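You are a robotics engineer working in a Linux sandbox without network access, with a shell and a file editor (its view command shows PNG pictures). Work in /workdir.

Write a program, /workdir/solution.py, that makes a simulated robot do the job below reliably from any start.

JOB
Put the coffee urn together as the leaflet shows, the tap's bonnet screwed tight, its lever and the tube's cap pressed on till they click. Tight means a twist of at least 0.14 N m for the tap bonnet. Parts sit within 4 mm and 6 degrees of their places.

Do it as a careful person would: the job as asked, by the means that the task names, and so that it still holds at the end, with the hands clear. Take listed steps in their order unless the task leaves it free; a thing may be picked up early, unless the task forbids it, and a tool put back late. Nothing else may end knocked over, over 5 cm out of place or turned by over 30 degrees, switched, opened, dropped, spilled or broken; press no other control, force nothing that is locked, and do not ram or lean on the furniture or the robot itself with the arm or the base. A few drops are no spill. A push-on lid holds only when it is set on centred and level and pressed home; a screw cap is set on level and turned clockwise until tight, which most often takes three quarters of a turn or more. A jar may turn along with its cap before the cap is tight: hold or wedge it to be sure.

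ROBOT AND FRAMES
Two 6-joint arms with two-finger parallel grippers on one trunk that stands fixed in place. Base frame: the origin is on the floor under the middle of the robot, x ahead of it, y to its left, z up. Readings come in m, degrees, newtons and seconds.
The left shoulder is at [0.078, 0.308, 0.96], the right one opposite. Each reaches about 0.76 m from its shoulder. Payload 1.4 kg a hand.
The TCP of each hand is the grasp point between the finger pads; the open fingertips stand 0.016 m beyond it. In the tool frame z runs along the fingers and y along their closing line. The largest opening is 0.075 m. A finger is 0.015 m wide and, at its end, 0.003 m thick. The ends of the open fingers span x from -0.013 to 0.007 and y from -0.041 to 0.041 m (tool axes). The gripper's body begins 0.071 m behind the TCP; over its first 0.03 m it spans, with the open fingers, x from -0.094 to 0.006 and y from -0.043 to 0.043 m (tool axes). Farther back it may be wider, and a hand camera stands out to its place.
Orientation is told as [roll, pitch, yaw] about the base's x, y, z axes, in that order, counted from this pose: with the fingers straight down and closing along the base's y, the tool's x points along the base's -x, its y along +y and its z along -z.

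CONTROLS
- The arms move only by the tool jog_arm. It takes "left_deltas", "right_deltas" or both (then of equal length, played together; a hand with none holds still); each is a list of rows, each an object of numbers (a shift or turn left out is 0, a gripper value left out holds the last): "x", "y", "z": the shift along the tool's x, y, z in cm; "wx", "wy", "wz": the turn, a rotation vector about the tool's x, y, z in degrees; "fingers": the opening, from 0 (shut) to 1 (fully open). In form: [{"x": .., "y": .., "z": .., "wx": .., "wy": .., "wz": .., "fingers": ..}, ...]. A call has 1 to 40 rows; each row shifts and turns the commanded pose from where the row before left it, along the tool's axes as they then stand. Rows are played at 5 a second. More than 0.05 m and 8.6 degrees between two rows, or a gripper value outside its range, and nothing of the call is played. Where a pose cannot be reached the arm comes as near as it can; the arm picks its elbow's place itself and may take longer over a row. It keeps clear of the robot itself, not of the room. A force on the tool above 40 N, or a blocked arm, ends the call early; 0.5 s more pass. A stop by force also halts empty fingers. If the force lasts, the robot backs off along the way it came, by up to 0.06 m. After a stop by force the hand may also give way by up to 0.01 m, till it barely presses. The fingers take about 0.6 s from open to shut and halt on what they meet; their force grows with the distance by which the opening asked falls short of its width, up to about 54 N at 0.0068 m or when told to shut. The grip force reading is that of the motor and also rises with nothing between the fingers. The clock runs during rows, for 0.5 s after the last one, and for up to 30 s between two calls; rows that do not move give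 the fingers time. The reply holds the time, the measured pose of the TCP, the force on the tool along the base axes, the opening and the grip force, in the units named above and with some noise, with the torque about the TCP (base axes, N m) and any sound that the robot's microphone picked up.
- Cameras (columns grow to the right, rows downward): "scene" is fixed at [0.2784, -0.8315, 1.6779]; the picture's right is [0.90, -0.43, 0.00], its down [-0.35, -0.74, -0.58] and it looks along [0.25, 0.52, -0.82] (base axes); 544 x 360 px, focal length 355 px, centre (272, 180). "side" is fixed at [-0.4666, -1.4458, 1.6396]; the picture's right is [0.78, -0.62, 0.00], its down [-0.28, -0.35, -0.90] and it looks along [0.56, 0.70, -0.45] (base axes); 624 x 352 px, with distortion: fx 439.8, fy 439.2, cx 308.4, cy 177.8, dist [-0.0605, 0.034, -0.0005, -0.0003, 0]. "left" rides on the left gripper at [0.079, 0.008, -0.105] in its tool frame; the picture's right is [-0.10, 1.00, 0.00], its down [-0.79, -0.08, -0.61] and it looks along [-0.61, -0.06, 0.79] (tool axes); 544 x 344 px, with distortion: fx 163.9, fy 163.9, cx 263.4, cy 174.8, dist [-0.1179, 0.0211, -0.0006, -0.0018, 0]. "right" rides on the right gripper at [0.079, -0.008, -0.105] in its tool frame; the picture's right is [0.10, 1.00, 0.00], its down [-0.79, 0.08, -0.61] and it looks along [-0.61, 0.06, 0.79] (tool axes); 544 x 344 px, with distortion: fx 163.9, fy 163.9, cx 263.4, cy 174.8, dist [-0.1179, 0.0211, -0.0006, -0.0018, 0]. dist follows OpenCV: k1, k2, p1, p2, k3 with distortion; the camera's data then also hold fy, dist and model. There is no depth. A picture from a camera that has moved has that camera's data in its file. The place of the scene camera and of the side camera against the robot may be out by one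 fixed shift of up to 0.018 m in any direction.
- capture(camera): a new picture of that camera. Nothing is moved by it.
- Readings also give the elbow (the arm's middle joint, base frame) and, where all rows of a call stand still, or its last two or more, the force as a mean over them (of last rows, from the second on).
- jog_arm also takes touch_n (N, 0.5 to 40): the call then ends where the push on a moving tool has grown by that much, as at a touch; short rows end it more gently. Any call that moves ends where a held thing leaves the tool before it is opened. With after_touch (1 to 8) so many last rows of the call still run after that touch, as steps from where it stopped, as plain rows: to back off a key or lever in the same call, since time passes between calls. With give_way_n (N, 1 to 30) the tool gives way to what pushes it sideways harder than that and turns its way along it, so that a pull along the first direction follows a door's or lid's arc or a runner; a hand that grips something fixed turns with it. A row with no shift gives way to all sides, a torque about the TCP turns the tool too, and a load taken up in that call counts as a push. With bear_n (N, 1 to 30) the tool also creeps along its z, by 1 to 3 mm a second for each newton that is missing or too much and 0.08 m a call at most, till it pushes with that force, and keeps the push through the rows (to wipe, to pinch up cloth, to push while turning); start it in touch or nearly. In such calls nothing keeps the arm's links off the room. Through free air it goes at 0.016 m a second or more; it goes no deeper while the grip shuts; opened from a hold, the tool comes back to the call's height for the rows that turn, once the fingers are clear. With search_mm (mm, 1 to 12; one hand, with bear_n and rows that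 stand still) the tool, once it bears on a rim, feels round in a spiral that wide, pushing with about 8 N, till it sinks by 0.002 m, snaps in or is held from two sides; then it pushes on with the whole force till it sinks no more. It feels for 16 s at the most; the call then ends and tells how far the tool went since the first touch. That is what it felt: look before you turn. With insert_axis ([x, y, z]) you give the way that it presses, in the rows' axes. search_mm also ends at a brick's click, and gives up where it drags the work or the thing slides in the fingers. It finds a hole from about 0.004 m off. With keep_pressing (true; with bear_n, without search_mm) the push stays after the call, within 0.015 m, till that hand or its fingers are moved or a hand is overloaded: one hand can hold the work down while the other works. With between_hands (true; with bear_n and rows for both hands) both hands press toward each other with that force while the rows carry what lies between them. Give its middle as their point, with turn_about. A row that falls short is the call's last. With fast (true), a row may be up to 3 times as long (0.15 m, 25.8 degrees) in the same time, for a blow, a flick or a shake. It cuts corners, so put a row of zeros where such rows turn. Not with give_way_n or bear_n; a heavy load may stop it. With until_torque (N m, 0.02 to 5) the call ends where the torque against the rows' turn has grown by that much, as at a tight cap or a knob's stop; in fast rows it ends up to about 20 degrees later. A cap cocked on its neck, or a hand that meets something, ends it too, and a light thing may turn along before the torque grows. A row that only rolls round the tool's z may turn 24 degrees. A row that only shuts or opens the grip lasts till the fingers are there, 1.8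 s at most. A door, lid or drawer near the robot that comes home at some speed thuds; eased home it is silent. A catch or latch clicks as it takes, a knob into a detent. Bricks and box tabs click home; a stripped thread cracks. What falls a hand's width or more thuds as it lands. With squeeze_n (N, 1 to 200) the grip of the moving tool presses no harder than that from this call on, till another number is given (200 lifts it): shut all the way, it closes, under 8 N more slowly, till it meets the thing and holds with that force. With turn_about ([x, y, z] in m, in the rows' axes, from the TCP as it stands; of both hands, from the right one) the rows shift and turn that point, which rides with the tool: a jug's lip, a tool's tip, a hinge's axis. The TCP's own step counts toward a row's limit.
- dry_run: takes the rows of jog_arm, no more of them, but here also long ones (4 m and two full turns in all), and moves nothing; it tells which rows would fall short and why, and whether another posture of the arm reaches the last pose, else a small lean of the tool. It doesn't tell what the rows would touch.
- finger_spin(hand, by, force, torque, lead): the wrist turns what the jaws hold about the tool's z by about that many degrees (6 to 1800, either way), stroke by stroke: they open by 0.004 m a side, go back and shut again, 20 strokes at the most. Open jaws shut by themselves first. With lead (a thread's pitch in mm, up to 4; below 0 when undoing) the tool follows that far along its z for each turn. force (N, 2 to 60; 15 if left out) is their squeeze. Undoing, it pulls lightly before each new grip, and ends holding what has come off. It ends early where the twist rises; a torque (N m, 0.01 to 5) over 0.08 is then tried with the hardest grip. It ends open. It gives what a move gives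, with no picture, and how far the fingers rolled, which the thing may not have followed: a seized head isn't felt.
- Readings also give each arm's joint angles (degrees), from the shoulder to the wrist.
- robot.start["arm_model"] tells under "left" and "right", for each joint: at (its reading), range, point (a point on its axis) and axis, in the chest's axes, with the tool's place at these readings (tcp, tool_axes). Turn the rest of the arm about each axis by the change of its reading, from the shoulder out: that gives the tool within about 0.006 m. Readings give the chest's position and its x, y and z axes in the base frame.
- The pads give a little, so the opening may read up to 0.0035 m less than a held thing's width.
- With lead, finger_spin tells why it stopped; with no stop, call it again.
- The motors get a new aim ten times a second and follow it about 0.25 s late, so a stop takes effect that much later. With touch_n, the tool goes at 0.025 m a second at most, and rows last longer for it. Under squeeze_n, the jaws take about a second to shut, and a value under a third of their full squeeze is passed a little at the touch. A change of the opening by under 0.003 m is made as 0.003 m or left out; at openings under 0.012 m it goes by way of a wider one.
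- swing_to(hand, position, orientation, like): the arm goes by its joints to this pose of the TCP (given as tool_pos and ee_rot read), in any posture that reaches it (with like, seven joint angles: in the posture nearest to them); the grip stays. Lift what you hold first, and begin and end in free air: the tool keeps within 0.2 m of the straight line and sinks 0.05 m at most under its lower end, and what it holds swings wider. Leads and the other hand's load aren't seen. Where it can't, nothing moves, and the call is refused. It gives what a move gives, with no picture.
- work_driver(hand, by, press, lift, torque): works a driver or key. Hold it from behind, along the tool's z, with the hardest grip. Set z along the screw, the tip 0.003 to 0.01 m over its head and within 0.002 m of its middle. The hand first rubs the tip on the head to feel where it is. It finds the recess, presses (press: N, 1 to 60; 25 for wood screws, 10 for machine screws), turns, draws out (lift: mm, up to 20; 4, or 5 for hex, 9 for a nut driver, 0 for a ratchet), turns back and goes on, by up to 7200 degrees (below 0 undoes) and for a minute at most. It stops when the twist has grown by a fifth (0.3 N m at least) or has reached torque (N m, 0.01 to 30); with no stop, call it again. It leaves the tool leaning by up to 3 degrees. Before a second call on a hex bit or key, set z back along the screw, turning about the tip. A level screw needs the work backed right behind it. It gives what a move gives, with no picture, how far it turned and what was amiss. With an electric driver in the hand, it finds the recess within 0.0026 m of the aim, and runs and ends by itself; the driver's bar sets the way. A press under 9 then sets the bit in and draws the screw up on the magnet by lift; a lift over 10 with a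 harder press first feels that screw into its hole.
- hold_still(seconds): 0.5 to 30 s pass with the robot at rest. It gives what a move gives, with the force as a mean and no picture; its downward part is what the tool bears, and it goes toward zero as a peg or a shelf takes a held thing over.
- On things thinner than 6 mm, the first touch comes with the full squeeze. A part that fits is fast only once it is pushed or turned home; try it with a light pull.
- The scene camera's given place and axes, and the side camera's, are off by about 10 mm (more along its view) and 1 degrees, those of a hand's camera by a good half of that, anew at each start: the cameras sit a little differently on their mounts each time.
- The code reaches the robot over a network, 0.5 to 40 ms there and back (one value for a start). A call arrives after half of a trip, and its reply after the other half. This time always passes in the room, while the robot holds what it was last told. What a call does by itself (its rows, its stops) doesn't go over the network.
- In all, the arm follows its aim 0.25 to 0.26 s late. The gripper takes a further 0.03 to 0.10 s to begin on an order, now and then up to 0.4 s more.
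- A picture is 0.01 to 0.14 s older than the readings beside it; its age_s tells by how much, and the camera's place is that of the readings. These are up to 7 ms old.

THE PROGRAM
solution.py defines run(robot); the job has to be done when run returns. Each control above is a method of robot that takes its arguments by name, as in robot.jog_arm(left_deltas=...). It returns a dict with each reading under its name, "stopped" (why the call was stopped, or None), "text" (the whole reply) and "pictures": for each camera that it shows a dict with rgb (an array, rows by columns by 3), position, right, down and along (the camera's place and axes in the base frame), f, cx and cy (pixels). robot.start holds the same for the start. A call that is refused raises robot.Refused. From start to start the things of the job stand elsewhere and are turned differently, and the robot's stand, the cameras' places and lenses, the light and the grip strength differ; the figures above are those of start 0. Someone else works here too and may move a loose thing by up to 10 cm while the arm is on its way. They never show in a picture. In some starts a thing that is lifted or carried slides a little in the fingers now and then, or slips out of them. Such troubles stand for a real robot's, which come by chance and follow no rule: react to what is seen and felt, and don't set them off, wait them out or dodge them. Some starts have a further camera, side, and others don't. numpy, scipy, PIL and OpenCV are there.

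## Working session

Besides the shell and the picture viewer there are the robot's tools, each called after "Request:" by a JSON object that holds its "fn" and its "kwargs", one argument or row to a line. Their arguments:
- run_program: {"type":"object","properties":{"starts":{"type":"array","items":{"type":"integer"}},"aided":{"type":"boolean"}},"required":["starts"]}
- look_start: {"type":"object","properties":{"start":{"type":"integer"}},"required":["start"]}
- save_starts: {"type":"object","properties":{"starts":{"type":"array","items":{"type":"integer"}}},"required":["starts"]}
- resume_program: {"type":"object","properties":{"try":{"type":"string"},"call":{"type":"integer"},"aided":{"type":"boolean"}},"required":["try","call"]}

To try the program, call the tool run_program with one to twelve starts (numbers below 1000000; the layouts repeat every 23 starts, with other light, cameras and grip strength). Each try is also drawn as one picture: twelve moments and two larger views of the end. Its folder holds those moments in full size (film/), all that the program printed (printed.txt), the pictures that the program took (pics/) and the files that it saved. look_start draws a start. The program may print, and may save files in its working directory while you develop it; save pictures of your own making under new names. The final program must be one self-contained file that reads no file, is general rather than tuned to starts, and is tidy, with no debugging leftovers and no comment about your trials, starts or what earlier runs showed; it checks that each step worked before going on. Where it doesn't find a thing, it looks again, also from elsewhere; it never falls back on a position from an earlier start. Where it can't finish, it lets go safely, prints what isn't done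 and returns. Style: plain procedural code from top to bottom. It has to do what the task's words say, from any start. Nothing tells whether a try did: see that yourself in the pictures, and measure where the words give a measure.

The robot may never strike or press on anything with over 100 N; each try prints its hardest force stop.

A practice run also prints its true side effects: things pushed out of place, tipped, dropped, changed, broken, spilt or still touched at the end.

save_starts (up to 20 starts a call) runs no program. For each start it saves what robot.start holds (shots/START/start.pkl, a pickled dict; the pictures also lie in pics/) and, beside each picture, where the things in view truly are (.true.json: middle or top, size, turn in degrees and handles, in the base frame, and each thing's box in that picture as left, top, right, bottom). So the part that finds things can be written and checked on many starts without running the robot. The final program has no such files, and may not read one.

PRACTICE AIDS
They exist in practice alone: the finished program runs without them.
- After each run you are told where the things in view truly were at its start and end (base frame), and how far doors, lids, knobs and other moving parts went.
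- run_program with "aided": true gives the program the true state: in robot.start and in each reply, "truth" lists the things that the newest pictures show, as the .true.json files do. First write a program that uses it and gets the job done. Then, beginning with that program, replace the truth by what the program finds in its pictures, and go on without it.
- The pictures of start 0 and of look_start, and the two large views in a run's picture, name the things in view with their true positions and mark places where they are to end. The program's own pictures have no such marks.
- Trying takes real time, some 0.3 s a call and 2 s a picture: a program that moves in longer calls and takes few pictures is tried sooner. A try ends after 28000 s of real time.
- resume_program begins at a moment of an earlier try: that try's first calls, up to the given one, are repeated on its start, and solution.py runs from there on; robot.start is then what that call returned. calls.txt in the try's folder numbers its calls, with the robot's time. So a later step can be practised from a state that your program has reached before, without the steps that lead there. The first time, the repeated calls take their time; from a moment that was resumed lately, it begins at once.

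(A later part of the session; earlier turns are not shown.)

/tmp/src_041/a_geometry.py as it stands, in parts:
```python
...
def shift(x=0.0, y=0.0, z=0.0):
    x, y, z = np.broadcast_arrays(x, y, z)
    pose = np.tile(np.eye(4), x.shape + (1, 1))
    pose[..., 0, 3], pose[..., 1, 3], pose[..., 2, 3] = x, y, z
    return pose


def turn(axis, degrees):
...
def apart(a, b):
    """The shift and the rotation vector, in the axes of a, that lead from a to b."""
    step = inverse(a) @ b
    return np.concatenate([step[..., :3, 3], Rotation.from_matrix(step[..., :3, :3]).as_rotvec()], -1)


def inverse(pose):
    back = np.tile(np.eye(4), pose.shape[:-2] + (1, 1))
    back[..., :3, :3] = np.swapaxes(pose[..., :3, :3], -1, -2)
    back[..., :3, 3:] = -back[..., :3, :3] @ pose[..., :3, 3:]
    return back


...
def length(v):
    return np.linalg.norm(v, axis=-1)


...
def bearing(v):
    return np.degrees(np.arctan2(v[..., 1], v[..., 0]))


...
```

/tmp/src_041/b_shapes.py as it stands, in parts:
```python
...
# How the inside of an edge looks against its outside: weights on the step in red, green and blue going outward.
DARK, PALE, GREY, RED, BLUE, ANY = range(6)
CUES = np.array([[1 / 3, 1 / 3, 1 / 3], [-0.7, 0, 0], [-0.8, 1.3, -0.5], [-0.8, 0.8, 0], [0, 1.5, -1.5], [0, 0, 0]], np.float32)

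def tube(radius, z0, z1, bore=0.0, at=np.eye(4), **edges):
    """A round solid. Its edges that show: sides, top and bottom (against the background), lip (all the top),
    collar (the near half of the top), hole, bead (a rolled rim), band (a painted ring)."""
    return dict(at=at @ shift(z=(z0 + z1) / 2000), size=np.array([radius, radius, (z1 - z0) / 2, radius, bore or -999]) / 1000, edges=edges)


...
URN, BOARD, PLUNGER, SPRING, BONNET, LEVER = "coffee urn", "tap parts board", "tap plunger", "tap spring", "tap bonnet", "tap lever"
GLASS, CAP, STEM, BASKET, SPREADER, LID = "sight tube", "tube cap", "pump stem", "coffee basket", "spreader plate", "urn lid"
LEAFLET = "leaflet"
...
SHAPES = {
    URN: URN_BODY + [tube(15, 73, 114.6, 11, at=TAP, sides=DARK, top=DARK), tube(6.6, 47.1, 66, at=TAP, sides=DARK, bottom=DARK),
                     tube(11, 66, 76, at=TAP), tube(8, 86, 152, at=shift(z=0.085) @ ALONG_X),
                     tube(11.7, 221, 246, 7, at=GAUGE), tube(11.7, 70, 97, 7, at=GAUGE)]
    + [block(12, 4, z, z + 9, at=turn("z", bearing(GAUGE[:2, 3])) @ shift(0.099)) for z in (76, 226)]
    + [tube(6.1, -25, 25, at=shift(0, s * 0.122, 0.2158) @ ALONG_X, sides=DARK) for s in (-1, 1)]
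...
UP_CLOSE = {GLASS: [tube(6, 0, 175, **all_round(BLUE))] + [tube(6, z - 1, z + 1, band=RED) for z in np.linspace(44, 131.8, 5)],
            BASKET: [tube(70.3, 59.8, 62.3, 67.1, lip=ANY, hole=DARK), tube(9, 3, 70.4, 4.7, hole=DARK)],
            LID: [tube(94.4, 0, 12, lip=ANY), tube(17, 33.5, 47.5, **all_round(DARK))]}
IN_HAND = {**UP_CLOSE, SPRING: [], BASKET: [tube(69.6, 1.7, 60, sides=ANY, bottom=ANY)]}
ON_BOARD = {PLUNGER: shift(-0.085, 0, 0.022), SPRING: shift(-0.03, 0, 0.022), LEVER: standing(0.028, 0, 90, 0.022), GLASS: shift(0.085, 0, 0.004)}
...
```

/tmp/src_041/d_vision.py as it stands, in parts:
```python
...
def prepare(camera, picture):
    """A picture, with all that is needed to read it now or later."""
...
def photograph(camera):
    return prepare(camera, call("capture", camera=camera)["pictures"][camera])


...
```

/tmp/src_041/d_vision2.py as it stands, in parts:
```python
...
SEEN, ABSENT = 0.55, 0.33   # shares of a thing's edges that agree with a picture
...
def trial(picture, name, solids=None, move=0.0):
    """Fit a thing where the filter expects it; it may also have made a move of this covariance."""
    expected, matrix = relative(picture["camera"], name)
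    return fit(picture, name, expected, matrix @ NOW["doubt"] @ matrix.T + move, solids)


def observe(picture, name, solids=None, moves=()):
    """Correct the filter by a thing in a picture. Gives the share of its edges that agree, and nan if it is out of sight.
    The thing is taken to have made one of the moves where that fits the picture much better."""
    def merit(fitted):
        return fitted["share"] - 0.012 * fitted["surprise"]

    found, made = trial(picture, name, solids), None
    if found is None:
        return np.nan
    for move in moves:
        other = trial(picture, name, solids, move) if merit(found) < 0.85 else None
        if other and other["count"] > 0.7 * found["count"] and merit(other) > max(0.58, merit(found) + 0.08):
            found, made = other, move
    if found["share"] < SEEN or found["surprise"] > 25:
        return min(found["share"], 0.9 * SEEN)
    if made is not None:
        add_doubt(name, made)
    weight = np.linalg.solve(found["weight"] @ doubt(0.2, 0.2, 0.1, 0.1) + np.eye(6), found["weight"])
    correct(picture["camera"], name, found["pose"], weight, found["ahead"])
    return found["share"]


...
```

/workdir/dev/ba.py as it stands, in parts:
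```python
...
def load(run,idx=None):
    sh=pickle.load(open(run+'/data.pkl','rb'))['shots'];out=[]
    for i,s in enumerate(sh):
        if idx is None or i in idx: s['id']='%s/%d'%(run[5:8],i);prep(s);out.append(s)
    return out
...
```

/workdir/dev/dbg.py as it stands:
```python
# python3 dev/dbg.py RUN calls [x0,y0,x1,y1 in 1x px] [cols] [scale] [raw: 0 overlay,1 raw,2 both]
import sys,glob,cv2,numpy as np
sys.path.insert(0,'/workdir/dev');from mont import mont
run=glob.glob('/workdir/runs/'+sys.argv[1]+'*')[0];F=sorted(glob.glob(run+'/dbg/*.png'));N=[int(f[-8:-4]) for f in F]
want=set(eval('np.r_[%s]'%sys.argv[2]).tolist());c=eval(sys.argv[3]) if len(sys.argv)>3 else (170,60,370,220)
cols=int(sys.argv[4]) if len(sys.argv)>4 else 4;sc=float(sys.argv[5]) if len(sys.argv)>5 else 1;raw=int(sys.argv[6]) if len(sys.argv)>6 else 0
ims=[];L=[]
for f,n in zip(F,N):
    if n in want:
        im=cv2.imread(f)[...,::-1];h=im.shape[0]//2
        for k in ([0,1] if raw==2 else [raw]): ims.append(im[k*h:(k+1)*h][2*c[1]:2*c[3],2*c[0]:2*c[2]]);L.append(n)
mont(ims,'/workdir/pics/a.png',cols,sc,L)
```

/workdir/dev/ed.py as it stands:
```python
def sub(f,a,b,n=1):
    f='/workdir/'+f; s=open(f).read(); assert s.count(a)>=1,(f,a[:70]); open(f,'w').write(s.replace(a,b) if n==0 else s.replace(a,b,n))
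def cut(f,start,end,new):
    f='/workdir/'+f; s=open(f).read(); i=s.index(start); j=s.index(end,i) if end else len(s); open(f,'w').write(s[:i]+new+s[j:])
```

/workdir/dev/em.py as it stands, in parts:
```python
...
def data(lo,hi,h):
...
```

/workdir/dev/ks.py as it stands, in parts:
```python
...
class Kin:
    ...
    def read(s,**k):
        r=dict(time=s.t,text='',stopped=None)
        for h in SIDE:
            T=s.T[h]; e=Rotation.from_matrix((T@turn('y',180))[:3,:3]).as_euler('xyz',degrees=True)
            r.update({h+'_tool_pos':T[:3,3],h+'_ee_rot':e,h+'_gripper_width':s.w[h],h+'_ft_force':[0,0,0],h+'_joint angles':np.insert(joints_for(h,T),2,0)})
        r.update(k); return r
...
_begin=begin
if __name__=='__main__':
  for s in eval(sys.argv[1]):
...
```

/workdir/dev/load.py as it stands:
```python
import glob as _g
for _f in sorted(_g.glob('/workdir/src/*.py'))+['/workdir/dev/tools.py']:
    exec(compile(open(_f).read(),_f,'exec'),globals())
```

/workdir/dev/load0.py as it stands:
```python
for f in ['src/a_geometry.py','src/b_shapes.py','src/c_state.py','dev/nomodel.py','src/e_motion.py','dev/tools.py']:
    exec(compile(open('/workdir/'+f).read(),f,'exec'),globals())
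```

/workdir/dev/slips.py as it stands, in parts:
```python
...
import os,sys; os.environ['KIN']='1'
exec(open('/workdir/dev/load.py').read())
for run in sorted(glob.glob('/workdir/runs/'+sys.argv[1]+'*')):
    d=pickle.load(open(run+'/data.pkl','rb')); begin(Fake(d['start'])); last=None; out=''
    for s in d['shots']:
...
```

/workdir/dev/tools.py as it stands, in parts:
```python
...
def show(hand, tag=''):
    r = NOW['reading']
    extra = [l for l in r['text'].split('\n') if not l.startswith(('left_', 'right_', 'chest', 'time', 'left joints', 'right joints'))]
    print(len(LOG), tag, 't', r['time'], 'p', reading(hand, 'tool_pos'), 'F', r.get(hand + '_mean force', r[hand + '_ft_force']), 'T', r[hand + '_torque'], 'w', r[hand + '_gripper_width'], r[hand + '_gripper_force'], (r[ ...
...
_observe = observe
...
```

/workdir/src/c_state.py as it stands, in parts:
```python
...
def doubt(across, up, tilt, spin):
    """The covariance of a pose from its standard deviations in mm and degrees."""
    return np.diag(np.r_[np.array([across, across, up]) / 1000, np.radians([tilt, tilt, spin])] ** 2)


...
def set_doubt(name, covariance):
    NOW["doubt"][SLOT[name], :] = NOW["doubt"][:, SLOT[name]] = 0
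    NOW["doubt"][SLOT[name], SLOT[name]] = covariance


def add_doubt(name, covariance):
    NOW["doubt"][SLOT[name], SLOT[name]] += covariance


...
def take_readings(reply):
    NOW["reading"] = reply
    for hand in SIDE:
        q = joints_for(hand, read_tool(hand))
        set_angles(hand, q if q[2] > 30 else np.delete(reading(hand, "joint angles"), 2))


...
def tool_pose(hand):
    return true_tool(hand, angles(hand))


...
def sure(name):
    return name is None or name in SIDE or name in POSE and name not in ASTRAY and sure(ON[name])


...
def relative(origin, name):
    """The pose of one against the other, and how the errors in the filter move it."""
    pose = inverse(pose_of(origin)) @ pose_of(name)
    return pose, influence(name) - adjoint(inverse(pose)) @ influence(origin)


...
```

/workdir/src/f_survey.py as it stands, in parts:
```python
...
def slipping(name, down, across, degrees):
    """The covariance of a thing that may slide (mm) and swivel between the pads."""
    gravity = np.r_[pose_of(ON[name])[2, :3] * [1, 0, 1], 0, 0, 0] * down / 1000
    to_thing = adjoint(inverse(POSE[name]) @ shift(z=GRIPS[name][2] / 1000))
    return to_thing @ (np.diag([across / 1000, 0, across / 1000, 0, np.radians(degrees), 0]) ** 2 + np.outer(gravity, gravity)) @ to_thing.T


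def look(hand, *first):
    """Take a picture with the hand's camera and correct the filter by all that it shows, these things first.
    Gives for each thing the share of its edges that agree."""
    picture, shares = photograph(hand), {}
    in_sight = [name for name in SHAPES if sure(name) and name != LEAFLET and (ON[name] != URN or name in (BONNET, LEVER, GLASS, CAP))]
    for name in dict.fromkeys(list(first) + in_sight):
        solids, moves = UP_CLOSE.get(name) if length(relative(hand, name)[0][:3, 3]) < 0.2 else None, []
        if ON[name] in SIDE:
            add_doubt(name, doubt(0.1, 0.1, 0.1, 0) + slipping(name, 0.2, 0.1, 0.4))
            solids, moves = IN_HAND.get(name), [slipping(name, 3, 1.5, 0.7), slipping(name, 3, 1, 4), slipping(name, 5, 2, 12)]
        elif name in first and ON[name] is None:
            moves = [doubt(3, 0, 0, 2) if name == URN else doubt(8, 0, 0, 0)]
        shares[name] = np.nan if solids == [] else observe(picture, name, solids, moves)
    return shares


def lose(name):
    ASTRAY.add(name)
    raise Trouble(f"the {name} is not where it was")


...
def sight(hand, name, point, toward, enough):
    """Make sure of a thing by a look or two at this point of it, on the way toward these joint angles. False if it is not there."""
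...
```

```bash
cd /workdir; hl() { awk -v a=$2 -v b=$3 '$1>=a && $1<=b' runs/$1/notes.txt | grep "held err\|lowered\|TAKEN" | sed -E 's/ [0-9]+s look (left|right)//; s/ ?!?(urn|board|tube|stem|basket|spring|plunger|lever|cap)[~0-9.]* [0-9./]+//g; s/ +/ /g' | cut -c1-150; echo; }; hl 032_start13 130 160; hl 032_start9 168 190; hl 032_start22 570 592;  hl 032_start1 630 650; hl 043_start6 186 212
for f in runs/0[23]*/notes.txt; do grep "held err" $f | awk -v r=${f:5:11} '{e=$(NF-2); t=$NF; if (t-e>=4 || e-t>=4) printf "%s:%s(%s/%s) ", r,$1,e,t}'; done | fold -w 200 | head -12
```

```text
130 bonnet 0.98/47/0 lid 1.00/83/1 | held err [12.5 -4.1 -1.4] tilt est 0.3 true 1
132 bonnet 1.00/47/0 lid 0.93/70/0 | held err [12.8 -4.8 -1.8] tilt est 0.2 true 1
134 bonnet 0.98/47/0 lid 0.93/69/1 | held err [12.7 -4.4 -1.6] tilt est 0.2 true 1
136 bonnet 1.00/47/0 lid 0.93/69/0 | held err [12.7 -4.8 -1.1] tilt est 0.4 true 1
139 220s lowered left 10.7 tap bonnet est in urn [165.7 -1.7 118.2] tilt 0.3 | true in urn [164.4 -1.9] z [114. 141.] tilt 9 yaw -123 F [-2.5, -2.0, 0
140 !bonnet 0.36/47/0 lid 0.87/68/2 | held err [11.8 -5.1 -0.7] tilt est 0.2 true 9
142 bonnet~0.28 0.71/49/9 lid 0.93/69/0 | held err [11.7 -4.7 -0.2] tilt est 11.8 true 10
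144 bonnet 0.96/47/10 lid 0.90/51/1 | held err [11.2 -5.8 -1.9] tilt est 1.2 true 2
146 bonnet 0.98/47/0 lid 0.78/55/7 | held err [10.3 -3.8 -1.3] tilt est 0.8 true 1
148 228s lowered left 0.5 tap bonnet est in urn [165.4 -0.9 108. ] tilt 0.1 | true in urn [164.4 0.3] z [108. 126.] tilt 0 yaw -121 F [-2.6, -1.0, 2.7
149 bonnet 0.88/42/0 lid 0.88/58/1 | held err [11. -4.9 -0.6] tilt est 0.3 true 0

169 bonnet 0.98/49/0 | held err [ 6.7 2.9 -0.2] tilt est 0.4 true 0
171 bonnet 0.96/49/0 | held err [6.1 2.9 0.1] tilt est 0.1 true 0
173 bonnet 0.98/49/0 | held err [ 6.1 2.6 -0.2] tilt est 0.1 true 0
176 280s lowered left 10.9 tap bonnet est in urn [162.5 -0.2 118.5] tilt 0.4 | true in urn [164. 1.5] z [114. 141.] tilt 10 yaw 163 F [-0.9, -0.1, 0.0
177 !bonnet 0.37/49/1 | held err [6.4 1.1 0.3] tilt est 0.4 true 10
179 bonnet~0.33 0.76/50/5 | held err [ 5.5 2.2 -0. ] tilt est 8.6 true 11
181 bonnet 0.66/50/0 | held err [6.4 1.5 0.1] tilt est 0.3 true 2
183 bonnet 0.58/50/0 | held err [6.5 2.2 0. ] tilt est 0.1 true 2
185 290s lowered left 1.1 tap bonnet est in urn [163.4 -0.7 108.7] tilt 0.3 | true in urn [164.8 0.9] z [108. 126.] tilt 0 yaw 164 F [-0.5, -1.7, 4.8]
186 bonnet 0.57/49/0 | held err [ 6.3 1.2 -0.5] tilt est 0.4 true 0

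570 !lid 0.13/84/7 | held err [-14.8 3.4 -7. ] tilt est 0.2 true 4
572 !lid 0.15/86/13 | held err [-14.5 3.3 -7.6] tilt est 0.4 true 4
574 !lid 0.11/84/6 | held err [-13.7 3. -7.5] tilt est 0.5 true 4
577 !lid 0.13/86/10 | held err [-14.4 3.5 -6.7] tilt est 0.1 true 4
579 lid~0.14 0.65/78/6 | held err [-12.5 -0.8 2. ] tilt est 3.9 true 4
581 lid 0.64/76/0 | held err [-12.5 -1.1 0.9] tilt est 0.8 true 1
585 806s lowered left 3.7 urn lid est in urn [ 3.8 -3.3 255.6] tilt 1.7 | true in urn [ 4. -3.6] z [251. 311.] tilt 4 yaw 49 F [1.6, -1.5, 1.5] w 34.8
586 lid~0.57 0.64/76/1 | held err [-11.9 -1.2 1.4] tilt est 2.5 true 4
588 lid~0.61 0.69/78/0 | held err [-13. -1.2 1.9] tilt est 4.8 true 5
590 lid 0.68/78/0 | held err [-11.9 -0.1 1.6] tilt est 0.6 true 1
592 lid 0.68/78/0 | held err [-12.6 -0.4 1.9] tilt est 0.3 true 0

633 plate 0.69/100/0 | held err [-5.2 -7.8 -1.3] tilt est 0.2 true 1
633 870s TAKEN right pitch 40 spreader plate est in urn [-353.2 -128.6 33.8] tilt 0.4 | true in urn [-353.5 -130. ] z [30. 48.] tilt 1 yaw -110 F [-0.
635 plate 0.81/100/0 lid 0.87/31/0 | held err [-0.2 -5.4 -0.2] tilt est 0.2 true 0
637 plate~0.71 0.79/105/0 | held err [ 1. -5.7 -1. ] tilt est 2.3 true 1
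639 plate 0.75/105/0 | held err [ 0.5 -5.8 -1.3] tilt est 0.4 true 3
641 plate 0.75/105/0 | held err [ 0.8 -6.2 -0.7] tilt est 0.5 true 3
644 885s lowered left 4.7 spreader plate est in urn [ 2.4 -2.4 231.8] tilt 1.0 | true in urn [ 3.2 -4.1] z [220. 258.] tilt 7 yaw -74 F [0.9, 0.4, 0.1
645 plate~0.39 0.98/59/7 | held err [-0.4 -7. -0.6] tilt est 6.6 true 7
647 plate 0.76/100/13 | held err [ 0.6 -6.4 0.2] tilt est 5.7 true 7
649 plate 0.77/100/0 | held err [ 1. -7. -0.1] tilt est 0.3 true 2

186 bonnet 0.90/49/0 plate 0.87/105/1 lid 0.82/17/2 | held err [-2.5 -2.1 -0.9] tilt est 0.4 true 0
186 286s TAKEN right pitch 45 tap bonnet est in urn [-113.3 226.1 35.6] tilt 0.4 | true in urn [-115.6 225.3] z [34. 52.] tilt 0 yaw 39 F [1.5, 0.1, -
188 bonnet 1.00/49/0 lid 0.97/79/0 | held err [-2.5 -2. -0. ] tilt est 5.2 true 5
190 bonnet 0.92/48/2 lid 0.99/90/0 | held err [-3.2 -2.5 -0.5] tilt est 0.5 true 1
192 bonnet 0.83/48/2 lid 0.98/90/0 | held err [-3. -1.7 -1. ] tilt est 0.5 true 0
194 bonnet 0.72/47/3 lid 1.00/90/0 | held err [-3.2 -2.2 -1.1] tilt est 1.1 true 0
198 303s lowered left 13.2 tap bonnet est in urn [166.5 -9.7 121.1] tilt 2.8 | true in urn [163.6 -9. ] z [119. 138.] tilt 1 yaw 80 F [-1.3, -1.2, 1.8
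199 bonnet 0.74/46/2 lid 0.94/94/0 | held err [-3.1 -2.7 -1.5] tilt est 3.0 true 1
201 bonnet~0.69 0.90/48/2{fw -0.0 up -0.8 sw 1.0} lid 0.98/92/0 | held err [-3.9 -2. -0.3] tilt est 1.1 true 2
203 bonnet~0.81 0.96/49/5{fw 1.1 up -2.4 sw 6.8} lid 0.99/90/0 | held err [-4.1 -3.5 2.3] tilt est 6.8 true 3
205 bonnet~0.84 0.96/48/2{fw 0.4 up 1.8 sw -4.8} lid 0.98/90/0 | held err [-5.1 -4. 0.4] tilt est 4.4 true 4
210 315s lowered left 1.0 tap bonnet est in urn [165.2 -0.2 108.6] tilt 0.8 | true in urn [164.5 0. ] z [108. 126.] tilt 0 yaw 78 F [0.4, 1.2, 0.2] w 
211 bonnet~0.44 0.80/44/3{fw 0.6 up -1.5 sw 6.6} lid 0.98/93/0 | held err [-5.2 -4.1 0.9] tilt est 5.9 true 0

028_start15:27(4.3/0) 028_start3/:227(0.9/7) 028_start3/:229(3.0/7) 028_start3/:231(0.9/5) 028_start3/:237(2.7/10) 028_start3/:239(1.3/10) 028_start3/:241(2.6/9) 028_start3/:243(1.0/7) 028_start3/:250
(0.7/42) 028_start3/:267(4.6/0) 030_start3/:103(4.0/0) 030_start3/:107(0.9/5) 030_start3/:110(0.2/6) 030_start3/:128(6.5/0) 030_start3/:266(4.0/0) 030_start3/:268(4.7/10) 030_start3/:270(0.2/5) 030_st
art3/:272(0.3/5) 030_start3/:274(0.2/6) 030_start3/:278(0.6/6) 032_start0/:164(0.4/8) 032_start1/:214(9.8/1) 032_start1/:216(6.5/1) 032_start1/:224(0.4/7) 032_start1/:241(5.5/0) 032_start1/:243(0.9/6)
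 032_start1/:245(0.2/5) 032_start1/:264(0.6/5) 032_start1/:274(0.8/5) 032_start13:140(0.2/9) 032_start13:306(23.2/0) 032_start13:308(2.7/21) 032_start13:310(8.5/22) 032_start13:315(4.5/15) 032_start13
:317(5.2/15) 032_start13:319(2.1/10) 032_start13:321(0.8/8) 032_start13:325(1.1/7) 032_start2/:164(10.5/0) 032_start2/:166(17.3/0) 032_start2/:168(1.2/17) 032_start2/:170(0.1/16) 032_start2/:175(0.5/5
) 032_start22:157(0.3/5) 032_start22:159(0.7/5) 032_start22:236(7.4/1) 032_start22:247(0.5/6) 032_start22:249(0.9/5) 032_start22:255(0.3/5) 032_start22:257(0.4/5) 032_start22:259(0.8/5) 032_start22:26
3(0.0/4) 032_start4/:404(11.7/27) 032_start4/:406(15.9/27) 032_start4/:408(18.0/27) 032_start4/:414(18.8/27) 032_start4/:416(20.0/27) 032_start4/:418(20.1/26) 032_start4/:420(20.0/26) 032_start4/:424(
20.4/26) 032_start4/:426(20.7/26) 032_start4/:428(20.7/26) 032_start4/:430(20.7/26) 032_start4/:434(20.3/25) 032_start5/:216(11.5/0) 032_start5/:218(0.8/11) 032_start5/:220(0.2/12) 032_start5/:222(0.8
/11) 032_start5/:228(1.5/17) 032_start5/:230(1.7/20) 032_start5/:232(1.6/19) 032_start5/:234(8.3/17) 032_start5/:239(2.7/9) 032_start5/:241(2.3/10) 032_start5/:243(5.7/12) 032_start5/:277(7.1/0) 032_s
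tart5/:396(0.5/5) 032_start5/:398(0.8/5) 032_start6/:192(7.5/2) 032_start7/:110(1.2/40) 032_start7/:112(0.4/41) 032_start7/:114(0.6/41) 032_start7/:116(0.7/40) 032_start7/:120(2.6/40) 032_start7/:122(
2.0/42) 032_start7/:124(0.1/44) 032_start7/:126(1.0/45) 032_start7/:132(1.5/43) 032_start7/:134(0.6/45) 032_start7/:136(0.1/45) 032_start7/:138(0.0/45) 032_start7/:143(1.8/45) 032_start7/:145(1.0/46) 
032_start7/:147(2.8/47) 032_start7/:149(0.4/45) 032_start7/:155(2.5/47) 032_start7/:157(0.6/48) 032_start7/:159(1.8/48) 032_start7/:161(0.4/46) 032_start7/:166(2.8/50) 032_start7/:172(20.4/71) 032_sta
```

```bash
cd /workdir; for f in runs/0[23]*/notes.txt; do grep -E "(lowered|pressed).*tap lever" $f | sed -E "s#^#${f:5:11} #; s/ [0-9]+s / /; s/tap lever est in urn//; s/true in urn//; s/ yaw.*//; s/ +/ /g"; done | cut -c1-130 | tail -48
```

```text
028_start11 243 lowered left 0.6 [164.3 -0.4 125.1] tilt 0.1 | [164.8 0.7] z [124. 176.] tilt 1
028_start11 247 pressed True [166.3 1.3 122.2] tilt 0.3 | [164.8 0.7] z [121. 173.] tilt 1
028_start3/ 191 lowered left 6.5 [162.6 2. 131.2] tilt 1.2 | [164.8 1.3] z [129. 182.] tilt 2
028_start3/ 198 pressed True [166.3 -4.2 120.8] tilt 0.8 | [166. -0.7] z [121. 173.] tilt 1
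028_start8/ 233 lowered left 1.0 [165.1 -0.5 125.5] tilt 0.1 | [163.5 0.6] z [125. 178.] tilt 1
028_start8/ 239 pressed True [165.6 -1.3 120. ] tilt 2.9 | [164.4 0.2] z [121. 173.] tilt 1
030_start15 343 lowered left -0.4 [164. 0.6 124.1] tilt 0.2 | [165.3 0.9] z [123. 175.] tilt 1
030_start15 348 pressed True [164. 2.1 122.3] tilt 0.4 | [165.3 0.9] z [121. 173.] tilt 1
030_start3/ 209 lowered left -0.6 [165. 0.6 124. ] tilt 0.4 | [165.2 -0.8] z [122. 176.] tilt 3
030_start3/ 215 pressed True [162.8 -0.6 120.8] tilt 1.2 | [166.3 0.2] z [120. 174.] tilt 3
032_start0/ 270 lowered left 6.5 [162.7 1.1 131.1] tilt 0.4 | [165.1 1.6] z [130. 183.] tilt 2
032_start0/ 279 pressed True [166.8 1. 121.4] tilt 0.0 | [164.9 -1.4] z [121. 173.] tilt 0
032_start1/ 449 lowered left -0.3 [165. 0. 124.2] tilt 0.2 | [163.7 1.7] z [124. 177.] tilt 3
032_start1/ 456 pressed True [165.2 -0.3 119.3] tilt 0.2 | [164.1 0.8] z [121. 173.] tilt 1
032_start13 314 lowered left 4.0 [162.2 12.5 128.4] tilt 1.8 | [161.6 8.3] z [124. 181.] tilt 15
032_start13 324 lowered left -0.9 [164.9 0.1 123.6] tilt 0.0 | [165.3 -2.4] z [122. 177.] tilt 7
032_start13 333 pressed True [164.9 -0.1 118.3] tilt 0.9 | [164.8 -1. ] z [120. 173.] tilt 2
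032_start2/ 301 lowered left -0.6 [165.6 0. 123.9] tilt 0.2 | [165.6 -0.7] z [125. 177.] tilt 1
032_start2/ 306 pressed True [162.9 1.5 121.2] tilt 0.4 | [164.9 0. ] z [121. 173.] tilt 1
032_start22 242 lowered left 3.0 [161.7 2.7 127.8] tilt 1.4 | [164.2 -0.5] z [127. 180.] tilt 1
032_start22 252 lowered left 8.3 [162.7 2. 132.9] tilt 0.4 | [164.2 -1.5] z [132. 186.] tilt 4
032_start22 262 lowered left 7.8 [166.6 1.4 132.4] tilt 0.2 | [168.2 -1.2] z [132. 185.] tilt 4
032_start22 272 lowered left 8.1 [162.4 1.1 132.8] tilt 0.7 | [164.3 -2.5] z [132. 185.] tilt 3
032_start22 282 lowered left 8.2 [163.1 0.6 132.9] tilt 1.0 | [165.3 -2.4] z [132. 185.] tilt 3
032_start22 294 lowered left 2.2 [162.4 2.3 127. ] tilt 1.1 | [165.1 0.6] z [127. 180.] tilt 2
032_start22 303 pressed True [161.2 3.9 120. ] tilt 1.3 | [164. 1.5] z [121. 174.] tilt 2
032_start4/ 322 lowered left -0.6 [165. -3.1 124. ] tilt 0.6 | [163.9 1.3] z [127. 179.] tilt 0
032_start4/ 329 pressed True [165.6 -4.4 117.1] tilt 0.4 | [163.9 0.3] z [121. 173.] tilt 0
032_start5/ 401 lowered left -0.6 [165.6 -1. 124. ] tilt 0.4 | [163.5 1.1] z [124. 177.] tilt 4
032_start5/ 408 pressed True [165.4 -2.4 119.4] tilt 0.4 | [164.8 -0.7] z [121. 174.] tilt 3
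032_start6/ 302 lowered left -1.3 [164.1 -0.6 123.2] tilt 0.1 | [165.8 -2.6] z [122. 175.] tilt 2
032_start6/ 307 pressed True [162.1 1.9 120.6] tilt 2.1 | [165. -2.] z [121. 174.] tilt 1
032_start9/ 256 lowered left 5.5 [163. 2.5 130.2] tilt 1.1 | [165.2 3.1] z [130. 182.] tilt 0
032_start9/ 263 pressed True [163.2 0.9 121.3] tilt 0.4 | [164. 1.5] z [121. 173.] tilt 1
```

```bash
cd /workdir; ls -d runs/0[34]*/data.pkl | tr '\n' ' ' | sed 's#runs/##g; s#/data.pkl##g'; cat > dev/ih.py <<'EOF'
# in-hand tracking offline: python3 dev/ih.py RUNGLOB part "slips" ; a slip (down mm, swivel deg) is feigned before the second look
import os,sys; os.environ['KIN']='1'
exec(open('/workdir/dev/load.py').read())
def episodes(pattern):
    out=[]
    for run in sorted(glob.glob('/workdir/runs/'+pattern+'*')):
        cache='/tmp/ih_'+run.split('/')[-1]+'.pkl'
        if not os.path.exists(run+'/data.pkl'): continue
        if not os.path.exists(cache):
            d=pickle.load(open(run+'/data.pkl','rb')); eps=[]; last=None
            for s in d['shots']:
                n=s['held'].get(s['cam'])
                if not s['held']: last=None
                if not n: continue
                if last!=n: eps.append([]); last=n
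                eps[-1].append(s)
            pickle.dump(eps,open(cache,'wb'))
        out+=[(run.split('/')[-1].replace('_start',':'),e) for e in pickle.load(open(cache,'rb'))]
    return out
def off(n,h,P0):
    T=tool_pose(h); foot=POSE[n][:3,3]-P0[:3,3]
    v=1000*turn('z',90-bearing(T[:,1]))[:3,:3]@T[:3,:3]@foot
    return v[0],v[1],v[2],np.degrees(Rotation.from_matrix((POSE[n]@inverse(P0))[:3,:3]).as_rotvec()[1])
def track(e,slip,upto=6):
    h=e[0]['cam']; n=e[0]['held'][h]; P0=e[0]['pose'][n]; P=P0.copy(); NOW.update(doubt=np.zeros((6*len(SLOTS),)*2),clicks=0); HELD.clear(); HELD[h]=n; out=[]; POSE.clear(); ON.clear()
    for k,s in enumerate(e[:upto]):
        POSE.update(s['pose']); ON.update(s['on']); BENT.update(s['bent']); take_readings(s['read']); POSE[n]=P
        if k==0: set_doubt(n,slipping(n,0,0.6,1)+doubt(0.25,0.25,0.3,1*(n==LEVER)))
        if k==1:
            g=tool_pose(h)[2,:3]*[1,0,1]; c=shift(z=GRIPS[n][2]/1000); POSE[n]=shift(*g*slip[0]/1000)@c@turn('y',slip[1])@inverse(c)@P
        r=watch_load(prepare(h,s),n); P=POSE[n]; out.append((r,off(n,h,P0)))
    return out
if 'watch_load' not in globals():
    def watch_load(picture,name):
        add_doubt(name, doubt(0.1, 0.1, 0.1, 0) + slipping(name, 0.2, 0.1, 0.4))
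        return _observe(picture,name,IN_HAND.get(name), [slipping(name, 3, 1.5, 0.7), slipping(name, 3, 1, 4), slipping(name, 5, 2, 12)])
if __name__=='__main__':
    exec(sys.argv[4] if len(sys.argv)>4 else '')
    slips=eval(sys.argv[3]); res={s:[] for s in slips}
    for run,e in episodes(sys.argv[1]):
        n=e[0]['held'][e[0]['cam']]
        if sys.argv[2] not in n or len(e)<5: continue
        line='%-7s p%2.0f'%(run,np.degrees(np.arccos(-e[0]['pose'][n][2,2])))
        for s in slips:
            o=track(e,s); res[s].append(o[4][1]); line+=' | %.2f %4.1f %4.1f %4.1f %5.1f (%.2f %4.1f)'%(o[4][0],*o[4][1],o[-1][0],o[-1][1][3])
        if not os.environ.get('Q'): print(line)
    print(sys.argv[2],' | '.join('%s mean %s rms %s'%(s,np.round(np.mean(r,0),1),np.round(np.sqrt(np.mean(np.square(r),0)),1)) for s,r in res.items()))
EOF
time python3 dev/ih.py 043 lever "[(0,0),(4,0),(7,3)]"; python3 dev/ih.py 043 bonnet "[(0,0),(4,0),(7,3)]"
```

```text
031_start3 033_start22 034_start22 035_start22 036_start22 037_start22 038_start22 039_start22 040_start7 041_start2 043_start10 043_start11 043_start12 043_start22 043_start4 043_start6 043_start7 043_start8 043:10  p55 | 0.62 -0.0  0.2 -0.5   0.0 (0.62 -0.1) | 0.62 -0.3  0.2 -0.4  -0.0 (0.62 -0.0) | 0.00 -1.2 -0.0  6.4   2.8 (0.00  2.8)
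043:11  p53 | 0.79  3.6  0.1  0.5  -9.7 (0.60 -8.6) | 0.84  4.5  0.1  0.9 -12.3 (0.60 -10.2) | 0.84  3.7  0.0  0.7 -11.0 (0.60 -9.6)
043:12  p53 | 0.32  0.4 -0.1 -0.5   3.9 (0.27  3.9) | 0.32 -0.3 -0.1  0.0   3.4 (0.23  3.4) | 0.42 -1.4 -0.1 -0.4   9.6 (0.29  9.6)
043:12  p15 | 0.90  0.0  0.0 -0.8  -0.4 (0.89 -0.4) | 0.92  0.3  0.0 -1.1  -0.4 (0.89 -0.3) | 0.88 -0.4  0.0 -0.4   0.2 (0.89  0.2)
043:22  p53 | 0.90  1.9 -0.0 -0.7   0.5 (0.48  0.5) | 0.95  3.1 -0.0 -0.6   0.3 (0.43  0.3) | 0.86  2.1 -0.0 -0.7   2.4 (0.43  2.4)
043:4   p30 | 0.88  3.0  0.1 -1.9  -0.4 (0.86 -0.2) | 0.88  3.3  0.1 -2.1  -0.6 (0.88 -0.3) | 0.84  2.8  0.1 -2.0   1.9 (0.88  2.0)
043:6   p53 | 0.74  1.7  0.1 -0.9   4.6 (0.87  4.3) | 0.70  2.1  0.0 -0.8   3.1 (0.83  3.1) | 0.74  2.7  0.0 -0.7   2.7 (0.83  2.7)
043:7   p53 | 0.76 -0.3 -0.0  0.5   4.8 (0.79 -1.4) | 0.76 -0.0  0.0  0.5   4.4 (0.78  3.5) | 0.78 -1.0  0.0  0.5   5.9 (0.78  2.2)
043:8   p30 | 0.98  3.4 -0.1 -3.1  -0.4 (0.95 -0.2) | 0.98  3.2 -0.1 -3.0  -0.3 (0.95 -0.1) | 0.98  3.5 -0.2 -3.2   0.1 (0.94  0.4)
lever (0, 0) mean [ 1.5  0.  -0.8  0.3] rms [2.1 0.1 1.3 4.1] | (4, 0) mean [ 1.8  0.  -0.7 -0.3] rms [2.5 0.1 1.4 4.6] | (7, 3) mean [ 1.2 -0.   0.   1.6] rms [2.3 0.1 2.5 5.5]
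043:10  p40 | 0.88  0.7 -0.0  0.7  -0.8 (0.74 -0.9) | 0.86  1.5 -0.1  0.5  -0.8 (0.70 -0.9) | 0.86  1.5 -0.0  0.4   0.2 (0.77  0.0)
043:11  p30 | 1.00  0.4  0.0 -5.3   2.8 (0.78  2.9) | 1.00  0.2  0.0 -5.2   2.8 (0.78  2.9) | 1.00  0.6  0.1 -5.4   3.9 (0.80  3.9)
043:12  p30 | 1.00  0.2 -0.0 -0.1   0.2 (0.76  0.1) | 0.98  0.6 -0.0 -0.3   0.2 (0.78  0.0) | 1.00  0.3 -0.0 -0.2   0.8 (0.76  0.7)
043:22  p30 | 0.96  0.3  0.0 -0.1  -0.1 (0.77 -0.1) | 0.96  0.9  0.1 -0.5  -0.1 (0.79 -0.2) | 0.96  0.7  0.1 -0.4   0.6 (0.79  0.4)
043:4   p45 | 1.00  0.7 -0.1 -0.7  -0.5 (0.67 -0.4) | 1.00  0.7 -0.1 -0.7  -0.4 (0.67 -0.4) | 1.00  0.7 -0.1 -0.7   0.2 (0.67  0.3)
043:6   p46 | 0.74  0.7 -0.0  1.2  -1.8 (0.74 -2.1) | 0.74  0.9 -0.0  1.1  -1.9 (0.74 -2.1) | 0.76  1.0 -0.0  1.5  -3.8 (0.72 -3.5)
043:7   p25 | 1.00  0.3 -0.0  0.0   0.5 (0.73  0.6) | 1.00  1.0 -0.1 -0.5   0.6 (0.72  0.5) | 1.00  0.7 -0.0 -0.3   1.3 (0.73  1.3)
043:8   p25 | 0.91  0.7 -0.1  0.5  -0.1 (0.47 -0.1) | 0.91  1.3 -0.1  0.1  -0.0 (0.49 -0.0) | 0.91  0.9 -0.1  0.3   0.9 (0.50  0.9)
bonnet (0, 0) mean [ 0.5 -0.  -0.5  0. ] rms [0.6 0.  2.  1.2] | (4, 0) mean [ 0.9 -0.  -0.7  0. ] rms [1.  0.1 1.9 1.3] | (7, 3) mean [ 0.8 -0.  -0.6  0.5] rms [0.9 0.1 2.  2. ]
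real	0m12.682s
user	0m22.126s
sys	0m0.216s
```

```bash
cd /workdir; cat > /tmp/e4.py <<'EOF'
exec(open('/workdir/dev/ed.py').read())
sub('src/b_shapes.py','DARK, PALE, GREY, RED, BLUE, ANY = range(6)','DARK, PALE, GREY, RED, DEEP_RED, BLUE, ANY = range(7)')
sub('src/b_shapes.py','[-0.8, 0.8, 0], [0, 1.5','[-0.8, 0.8, 0], [-0.4, 1, 0], [0, 1.5')
sub('src/b_shapes.py','IN_HAND = {**UP_CLOSE, SPRING: [], ','IN_HAND = {**UP_CLOSE, SPRING: [], LEVER: [tube(9.7, 0, 15.4, bottom=DEEP_RED)], ')
cut('src/d_vision2.py','def observe(','    if found["share"] < SEEN or','''def observe(picture, name, solids=None, moves=(), plain=0):
    """Correct the filter by a thing in a picture. Gives the share of its edges that agree, and nan if it is out of sight.
    The thing is taken to have made one of the moves where that fits much better, and is plain by so many standard deviations."""
    def merit(fitted):
        return fitted["share"] - 0.012 * fitted["surprise"]

    found, made = trial(picture, name, solids), None
    if found is None:
        return np.nan
    for move in moves:
        other = trial(picture, name, solids, move) if merit(found) < 0.85 else None
        if other and other["count"] > 0.7 * found["count"] and merit(other) > max(0.58, merit(found) + 0.08):
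            step = apart(other["pose"], found["pose"])
            if step @ other["weight"] @ step >= plain ** 2:
                found, made = other, move
''')
cut('src/f_survey.py','def look(hand','def lose(','''def watch_load(picture, name):
    """Follow a thing between the pads. It may have slid down, and perhaps swivelled, which the lever's hub does not show."""
    add_doubt(name, doubt(0.1, 0.1, 0.1, 0) + slipping(name, 0.2, 0.1, 0.4))
    moves = [slipping(name, 5, 0.3, 0.7)] + [slipping(name, 5, 0.5, 4), slipping(name, 5, 2, 12)] * (name != LEVER)
    return np.nan if name == SPRING else observe(picture, name, IN_HAND.get(name), moves, PLAIN)


def look(hand, *first):
    """Take a picture with the hand's camera and correct the filter by all that it shows, these things first.
    Gives for each thing the share of its edges that agree."""
    picture, shares = photograph(hand), {}
    in_sight = [name for name in SHAPES if sure(name) and name != LEAFLET and (ON[name] != URN or name in (BONNET, LEVER, GLASS, CAP))]
    for name in dict.fromkeys(list(first) + in_sight):
        solids = UP_CLOSE.get(name) if length(relative(hand, name)[0][:3, 3]) < 0.2 else None
        moves = [doubt(3, 0, 0, 2) if name == URN else doubt(8, 0, 0, 0)] * (name in first and ON[name] is None)
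        shares[name] = watch_load(picture, name) if ON[name] in SIDE else observe(picture, name, solids, moves)
    return shares


''')
sub('src/b_shapes.py','SPRING: [], ','')
EOF
python3 /tmp/e4.py; python3 dev/ih.py 043 lever "[(0,0),(2,0),(4,0),(7,3)]" "PLAIN=8"; for p in bonnet plunger tube cap; do for k in 0 8; do Q=1 python3 dev/ih.py "04[13]" $p "[(0,0),(2,0),(7,3),(0,8)]" "PLAIN=$k"; done; done
```

```text
043:10  p55 | 1.00  0.0  0.0 -0.6  -0.4 (1.00 -0.5) | nan -0.2 -0.0  1.6  -0.2 (nan -0.2) | nan -0.4 -0.0  3.6  -0.2 (nan -0.2) | nan -1.1 -0.0  6.6   2.8 (nan  2.8)
043:11  p53 | 0.92 -0.1 -0.0 -0.3   0.1 (1.00  0.0) | nan -0.2 -0.1  1.8  -0.1 (nan -0.1) | nan -0.3 -0.1  3.8  -0.1 (nan -0.1) | nan -1.0 -0.1  6.7   2.9 (nan  2.9)
043:12  p53 | 1.00 -0.1 -0.0  0.1   0.5 (1.00  0.8) | 1.00 -0.2  0.0  0.5  -0.3 (1.00 -0.0) | nan -0.5 -0.0  4.0   0.0 (nan  0.0) | nan -1.3 -0.0  7.0   3.0 (nan  3.0)
043:12  p15 | 0.89 -0.4 -0.0 -0.3   0.3 (0.89  0.4) | 0.78 -0.8 -0.0  0.8   0.3 (0.78  0.4) | nan  0.1  0.0  3.7   0.1 (nan  0.1) | nan -0.1  0.1  6.6   3.1 (nan  3.1)
043:22  p53 | 1.00  0.1 -0.1 -0.3  -0.5 (0.92 -0.6) | 1.00 -0.1 -0.2  0.2  -0.7 (0.91 -0.9) | nan -0.2 -0.1  3.5  -0.4 (nan -0.4) | nan -0.9 -0.1  6.5   2.6 (nan  2.6)
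043:4   p30 | 0.85 -0.1  0.1  0.5   0.9 (0.85  0.8) | 0.85 -0.5  0.1  1.2   0.4 (0.92  0.2) | 0.82 -0.7  0.1  2.3   0.2 (0.91 -0.3) | nan -0.5  0.0  7.2   3.1 (nan  3.1)
043:6   p53 | 1.00  0.2 -0.0 -0.1  -0.5 (0.93 -0.3) | 1.00  0.0 -0.0  0.4  -1.0 (0.93 -0.9) | 1.00  0.2  0.0 -0.1  -0.4 (0.93 -0.3) | nan -1.3  0.1  7.0   2.8 (nan  2.8)
043:7   p53 | 1.00 -0.0 -0.1  0.4   0.1 (0.90  0.0) | nan -0.3 -0.0  2.4   0.1 (nan  0.1) | nan -0.5 -0.0  4.3   0.1 (nan  0.1) | nan -1.4 -0.0  7.2   3.1 (nan  3.1)
043:8   p30 | 0.85 -0.3  0.0 -0.5   0.0 (0.92 -0.2) | 0.85 -0.6  0.0  0.2  -0.5 (1.00 -0.8) | 0.85 -0.2  0.0 -0.6   0.0 (0.92 -0.2) | nan -0.8 -0.0  6.6   3.0 (nan  3.0)
lever (0, 0) mean [-0.1 -0.  -0.1  0.1] rms [0.2 0.1 0.4 0.4] | (2, 0) mean [-0.3 -0.   1.  -0.2] rms [0.4 0.1 1.2 0.5] | (4, 0) mean [-0.3 -0.   2.7 -0.1] rms [0.4 0.1 3.2 0.2] | (7, 3) mean [-0.9 -0.   6.8  2.9] rms [1.  0.1 6.8 2.9]
bonnet (0, 0) mean [ 0.4 -0.  -0.4  0. ] rms [0.5 0.1 1.9 1.3] | (2, 0) mean [ 0.4 -0.  -0.4  0. ] rms [0.5 0.1 1.9 1.3] | (7, 3) mean [ 0.3 -0.  -0.4  0.7] rms [0.4 0.  1.9 1.6] | (0, 8) mean [ 0.3 -0.  -0.4  1.6] rms [0.5 0.  1.9 2.6]
bonnet (0, 0) mean [ 0.4 -0.  -0.4  0. ] rms [0.5 0.1 1.9 1.3] | (2, 0) mean [ 0.3 -0.  -0.3 -0.1] rms [0.7 0.  1.9 1.6] | (7, 3) mean [ 0.2 -0.  -0.9  1.9] rms [0.3 0.  2.  3. ] | (0, 8) mean [ 0.1 -0.  -0.5  2.5] rms [0.3 0.  1.9 3.4]
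plunger (0, 0) mean [ 0.6 -0.1 -0.3 -0.6] rms [0.7 0.1 0.5 0.7] | (2, 0) mean [ 0.9 -0.1 -0.5 -0.9] rms [1.  0.1 0.8 1.1] | (7, 3) mean [-0.6 -0.   0.4  1. ] rms [0.8 0.1 0.7 1.2] | (0, 8) mean [-4.2  0.1  2.8  5.7] rms [4.2 0.1 2.8 5.8]
plunger (0, 0) mean [ 0.6 -0.1 -0.3 -0.6] rms [0.7 0.1 0.5 0.7] | (2, 0) mean [-0.4 -0.   0.5  0.3] rms [0.5 0.1 0.6 0.3] | (7, 3) mean [-0.8 -0.   0.6  1.3] rms [0.8 0.1 0.7 1.3] | (0, 8) mean [-4.2  0.1  2.8  5.7] rms [4.2 0.1 2.8 5.8]
tube (0, 0) mean [ 0.4 -0.1  0.4 -0.3] rms [0.4 0.1 0.5 0.4] | (2, 0) mean [ 0.2 -0.1  0.5 -0.2] rms [0.3 0.1 0.6 0.3] | (7, 3) mean [ 0.2 -0.1  0.5  0.1] rms [0.3 0.1 0.6 0.2] | (0, 8) mean [ 0.4 -0.1  0.5 -0.4] rms [0.4 0.1 0.5 0.5]
tube (0, 0) mean [ 0.4 -0.1  0.4 -0.3] rms [0.4 0.1 0.5 0.4] | (2, 0) mean [ 0.2 -0.1  0.6 -0.3] rms [0.3 0.1 0.6 0.3] | (7, 3) mean [ 0.2 -0.1  0.5  0.1] rms [0.3 0.1 0.6 0.2] | (0, 8) mean [ 0.4 -0.1  0.5 -0.4] rms [0.4 0.1 0.5 0.5]
cap (0, 0) mean [ 0.3  0.   0.7 -0.5] rms [0.3 0.  0.7 0.5] | (2, 0) mean [ 0.1  0.   0.7 -0.4] rms [0.1 0.  0.7 0.4] | (7, 3) mean [-0.   0.   0.8  0.3] rms [0.  0.  0.8 0.3] | (0, 8) mean [ 0.3  0.   0.7 -0.6] rms [0.3 0.  0.7 0.6]
cap (0, 0) mean [ 0.3  0.   0.7 -0.5] rms [0.3 0.  0.7 0.5] | (2, 0) mean [ 0.1  0.   0.7 -0.4] rms [0.1 0.  0.7 0.4] | (7, 3) mean [-0.   0.   0.8  0.3] rms [0.  0.  0.8 0.3] | (0, 8) mean [ 0.3  0.   0.7 -0.6] rms [0.3 0.  0.7 0.6]
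```

```bash
cd /workdir; cat > /tmp/t.py <<'EOF'
import sys; sys.argv=['x']; __name__='x'
exec(open('/workdir/dev/ih.py').read())
for run,e in episodes('043'):
    n=e[0]['held'][e[0]['cam']]
    if len(e)>7:
        for PLAIN in (0,8):
            print(run,n,PLAIN,' '.join('%.2f:%.1f/%.0f'%(r,o[2],o[3]) for r,o in track(e,(0,0),14)))
EOF
python3 /tmp/t.py
```

```text
043:10 tap bonnet 0 0.98:0.8/-0 0.72:0.8/-0 0.93:0.8/-1 0.86:0.7/-1 0.88:0.7/-1 0.74:0.6/-1 0.81:0.6/-1 0.81:0.6/-1 0.81:0.5/-1 0.85:0.6/-1
043:10 tap bonnet 8 0.98:0.8/-0 0.72:0.8/-0 0.93:0.8/-1 0.86:0.7/-1 0.88:0.7/-1 0.72:0.6/-1 0.81:0.6/-1 0.81:0.6/-1 0.81:0.5/-1 0.85:0.6/-1
043:12 tap lever 0 1.00:0.1/0 1.00:0.1/0 1.00:0.1/0 1.00:0.1/0 1.00:0.1/0 1.00:0.0/1 1.00:-0.0/1 1.00:-0.0/1 1.00:-0.0/1 1.00:-0.0/1 1.00:-0.1/1 1.00:-0.0/1 1.00:-0.0/1 1.00:0.0/1
043:12 tap lever 8 1.00:0.1/0 1.00:0.1/0 1.00:0.1/0 1.00:0.1/0 1.00:0.1/0 1.00:0.0/1 1.00:-0.0/1 1.00:-0.0/1 1.00:-0.0/1 1.00:-0.0/1 1.00:-0.1/1 1.00:-0.0/1 1.00:-0.0/1 1.00:0.0/1
043:22 tap lever 0 0.92:-0.4/-0 1.00:-0.4/-0 1.00:-0.4/-0 1.00:-0.3/-0 1.00:-0.3/-0 0.92:-0.3/-1 1.00:-0.3/-1 1.00:-0.3/-1 0.92:-0.3/-1 0.92:-0.4/-1
043:22 tap lever 8 0.92:-0.4/-0 1.00:-0.4/-0 1.00:-0.4/-0 1.00:-0.3/-0 1.00:-0.3/-0 0.92:-0.3/-1 1.00:-0.3/-1 1.00:-0.3/-1 0.92:-0.3/-1 0.92:-0.4/-1
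043:4 tap lever 0 1.00:0.2/0 1.00:0.3/0 1.00:0.3/0 1.00:0.3/1 0.85:0.5/1 0.85:0.5/1 1.00:0.5/1 1.00:0.5/1 1.00:0.5/1 1.00:0.5/1
043:4 tap lever 8 1.00:0.2/0 1.00:0.3/0 1.00:0.3/0 1.00:0.3/1 0.85:0.5/1 0.85:0.5/1 1.00:0.5/1 1.00:0.5/1 1.00:0.5/1 1.00:0.5/1
043:6 tap bonnet 0 0.90:0.3/-0 1.00:0.3/-0 0.92:0.6/-1 0.83:0.8/-1 0.74:1.2/-2 0.74:1.5/-2 0.88:0.6/-1 0.92:-1.6/6 0.96:0.2/1 0.76:-1.2/8
043:6 tap bonnet 8 0.90:0.3/-0 1.00:0.3/-0 0.92:0.6/-1 0.83:0.8/-1 0.74:1.2/-2 0.74:1.5/-2 0.90:-1.9/6 0.98:-2.1/6 0.88:-2.1/6 0.75:-2.0/6
```

```bash
cd /workdir; python3 dev/dbg.py 043_start6 "186:212" "(215,95,315,185)" 6 1.2 2
```

```text
(no output)
```

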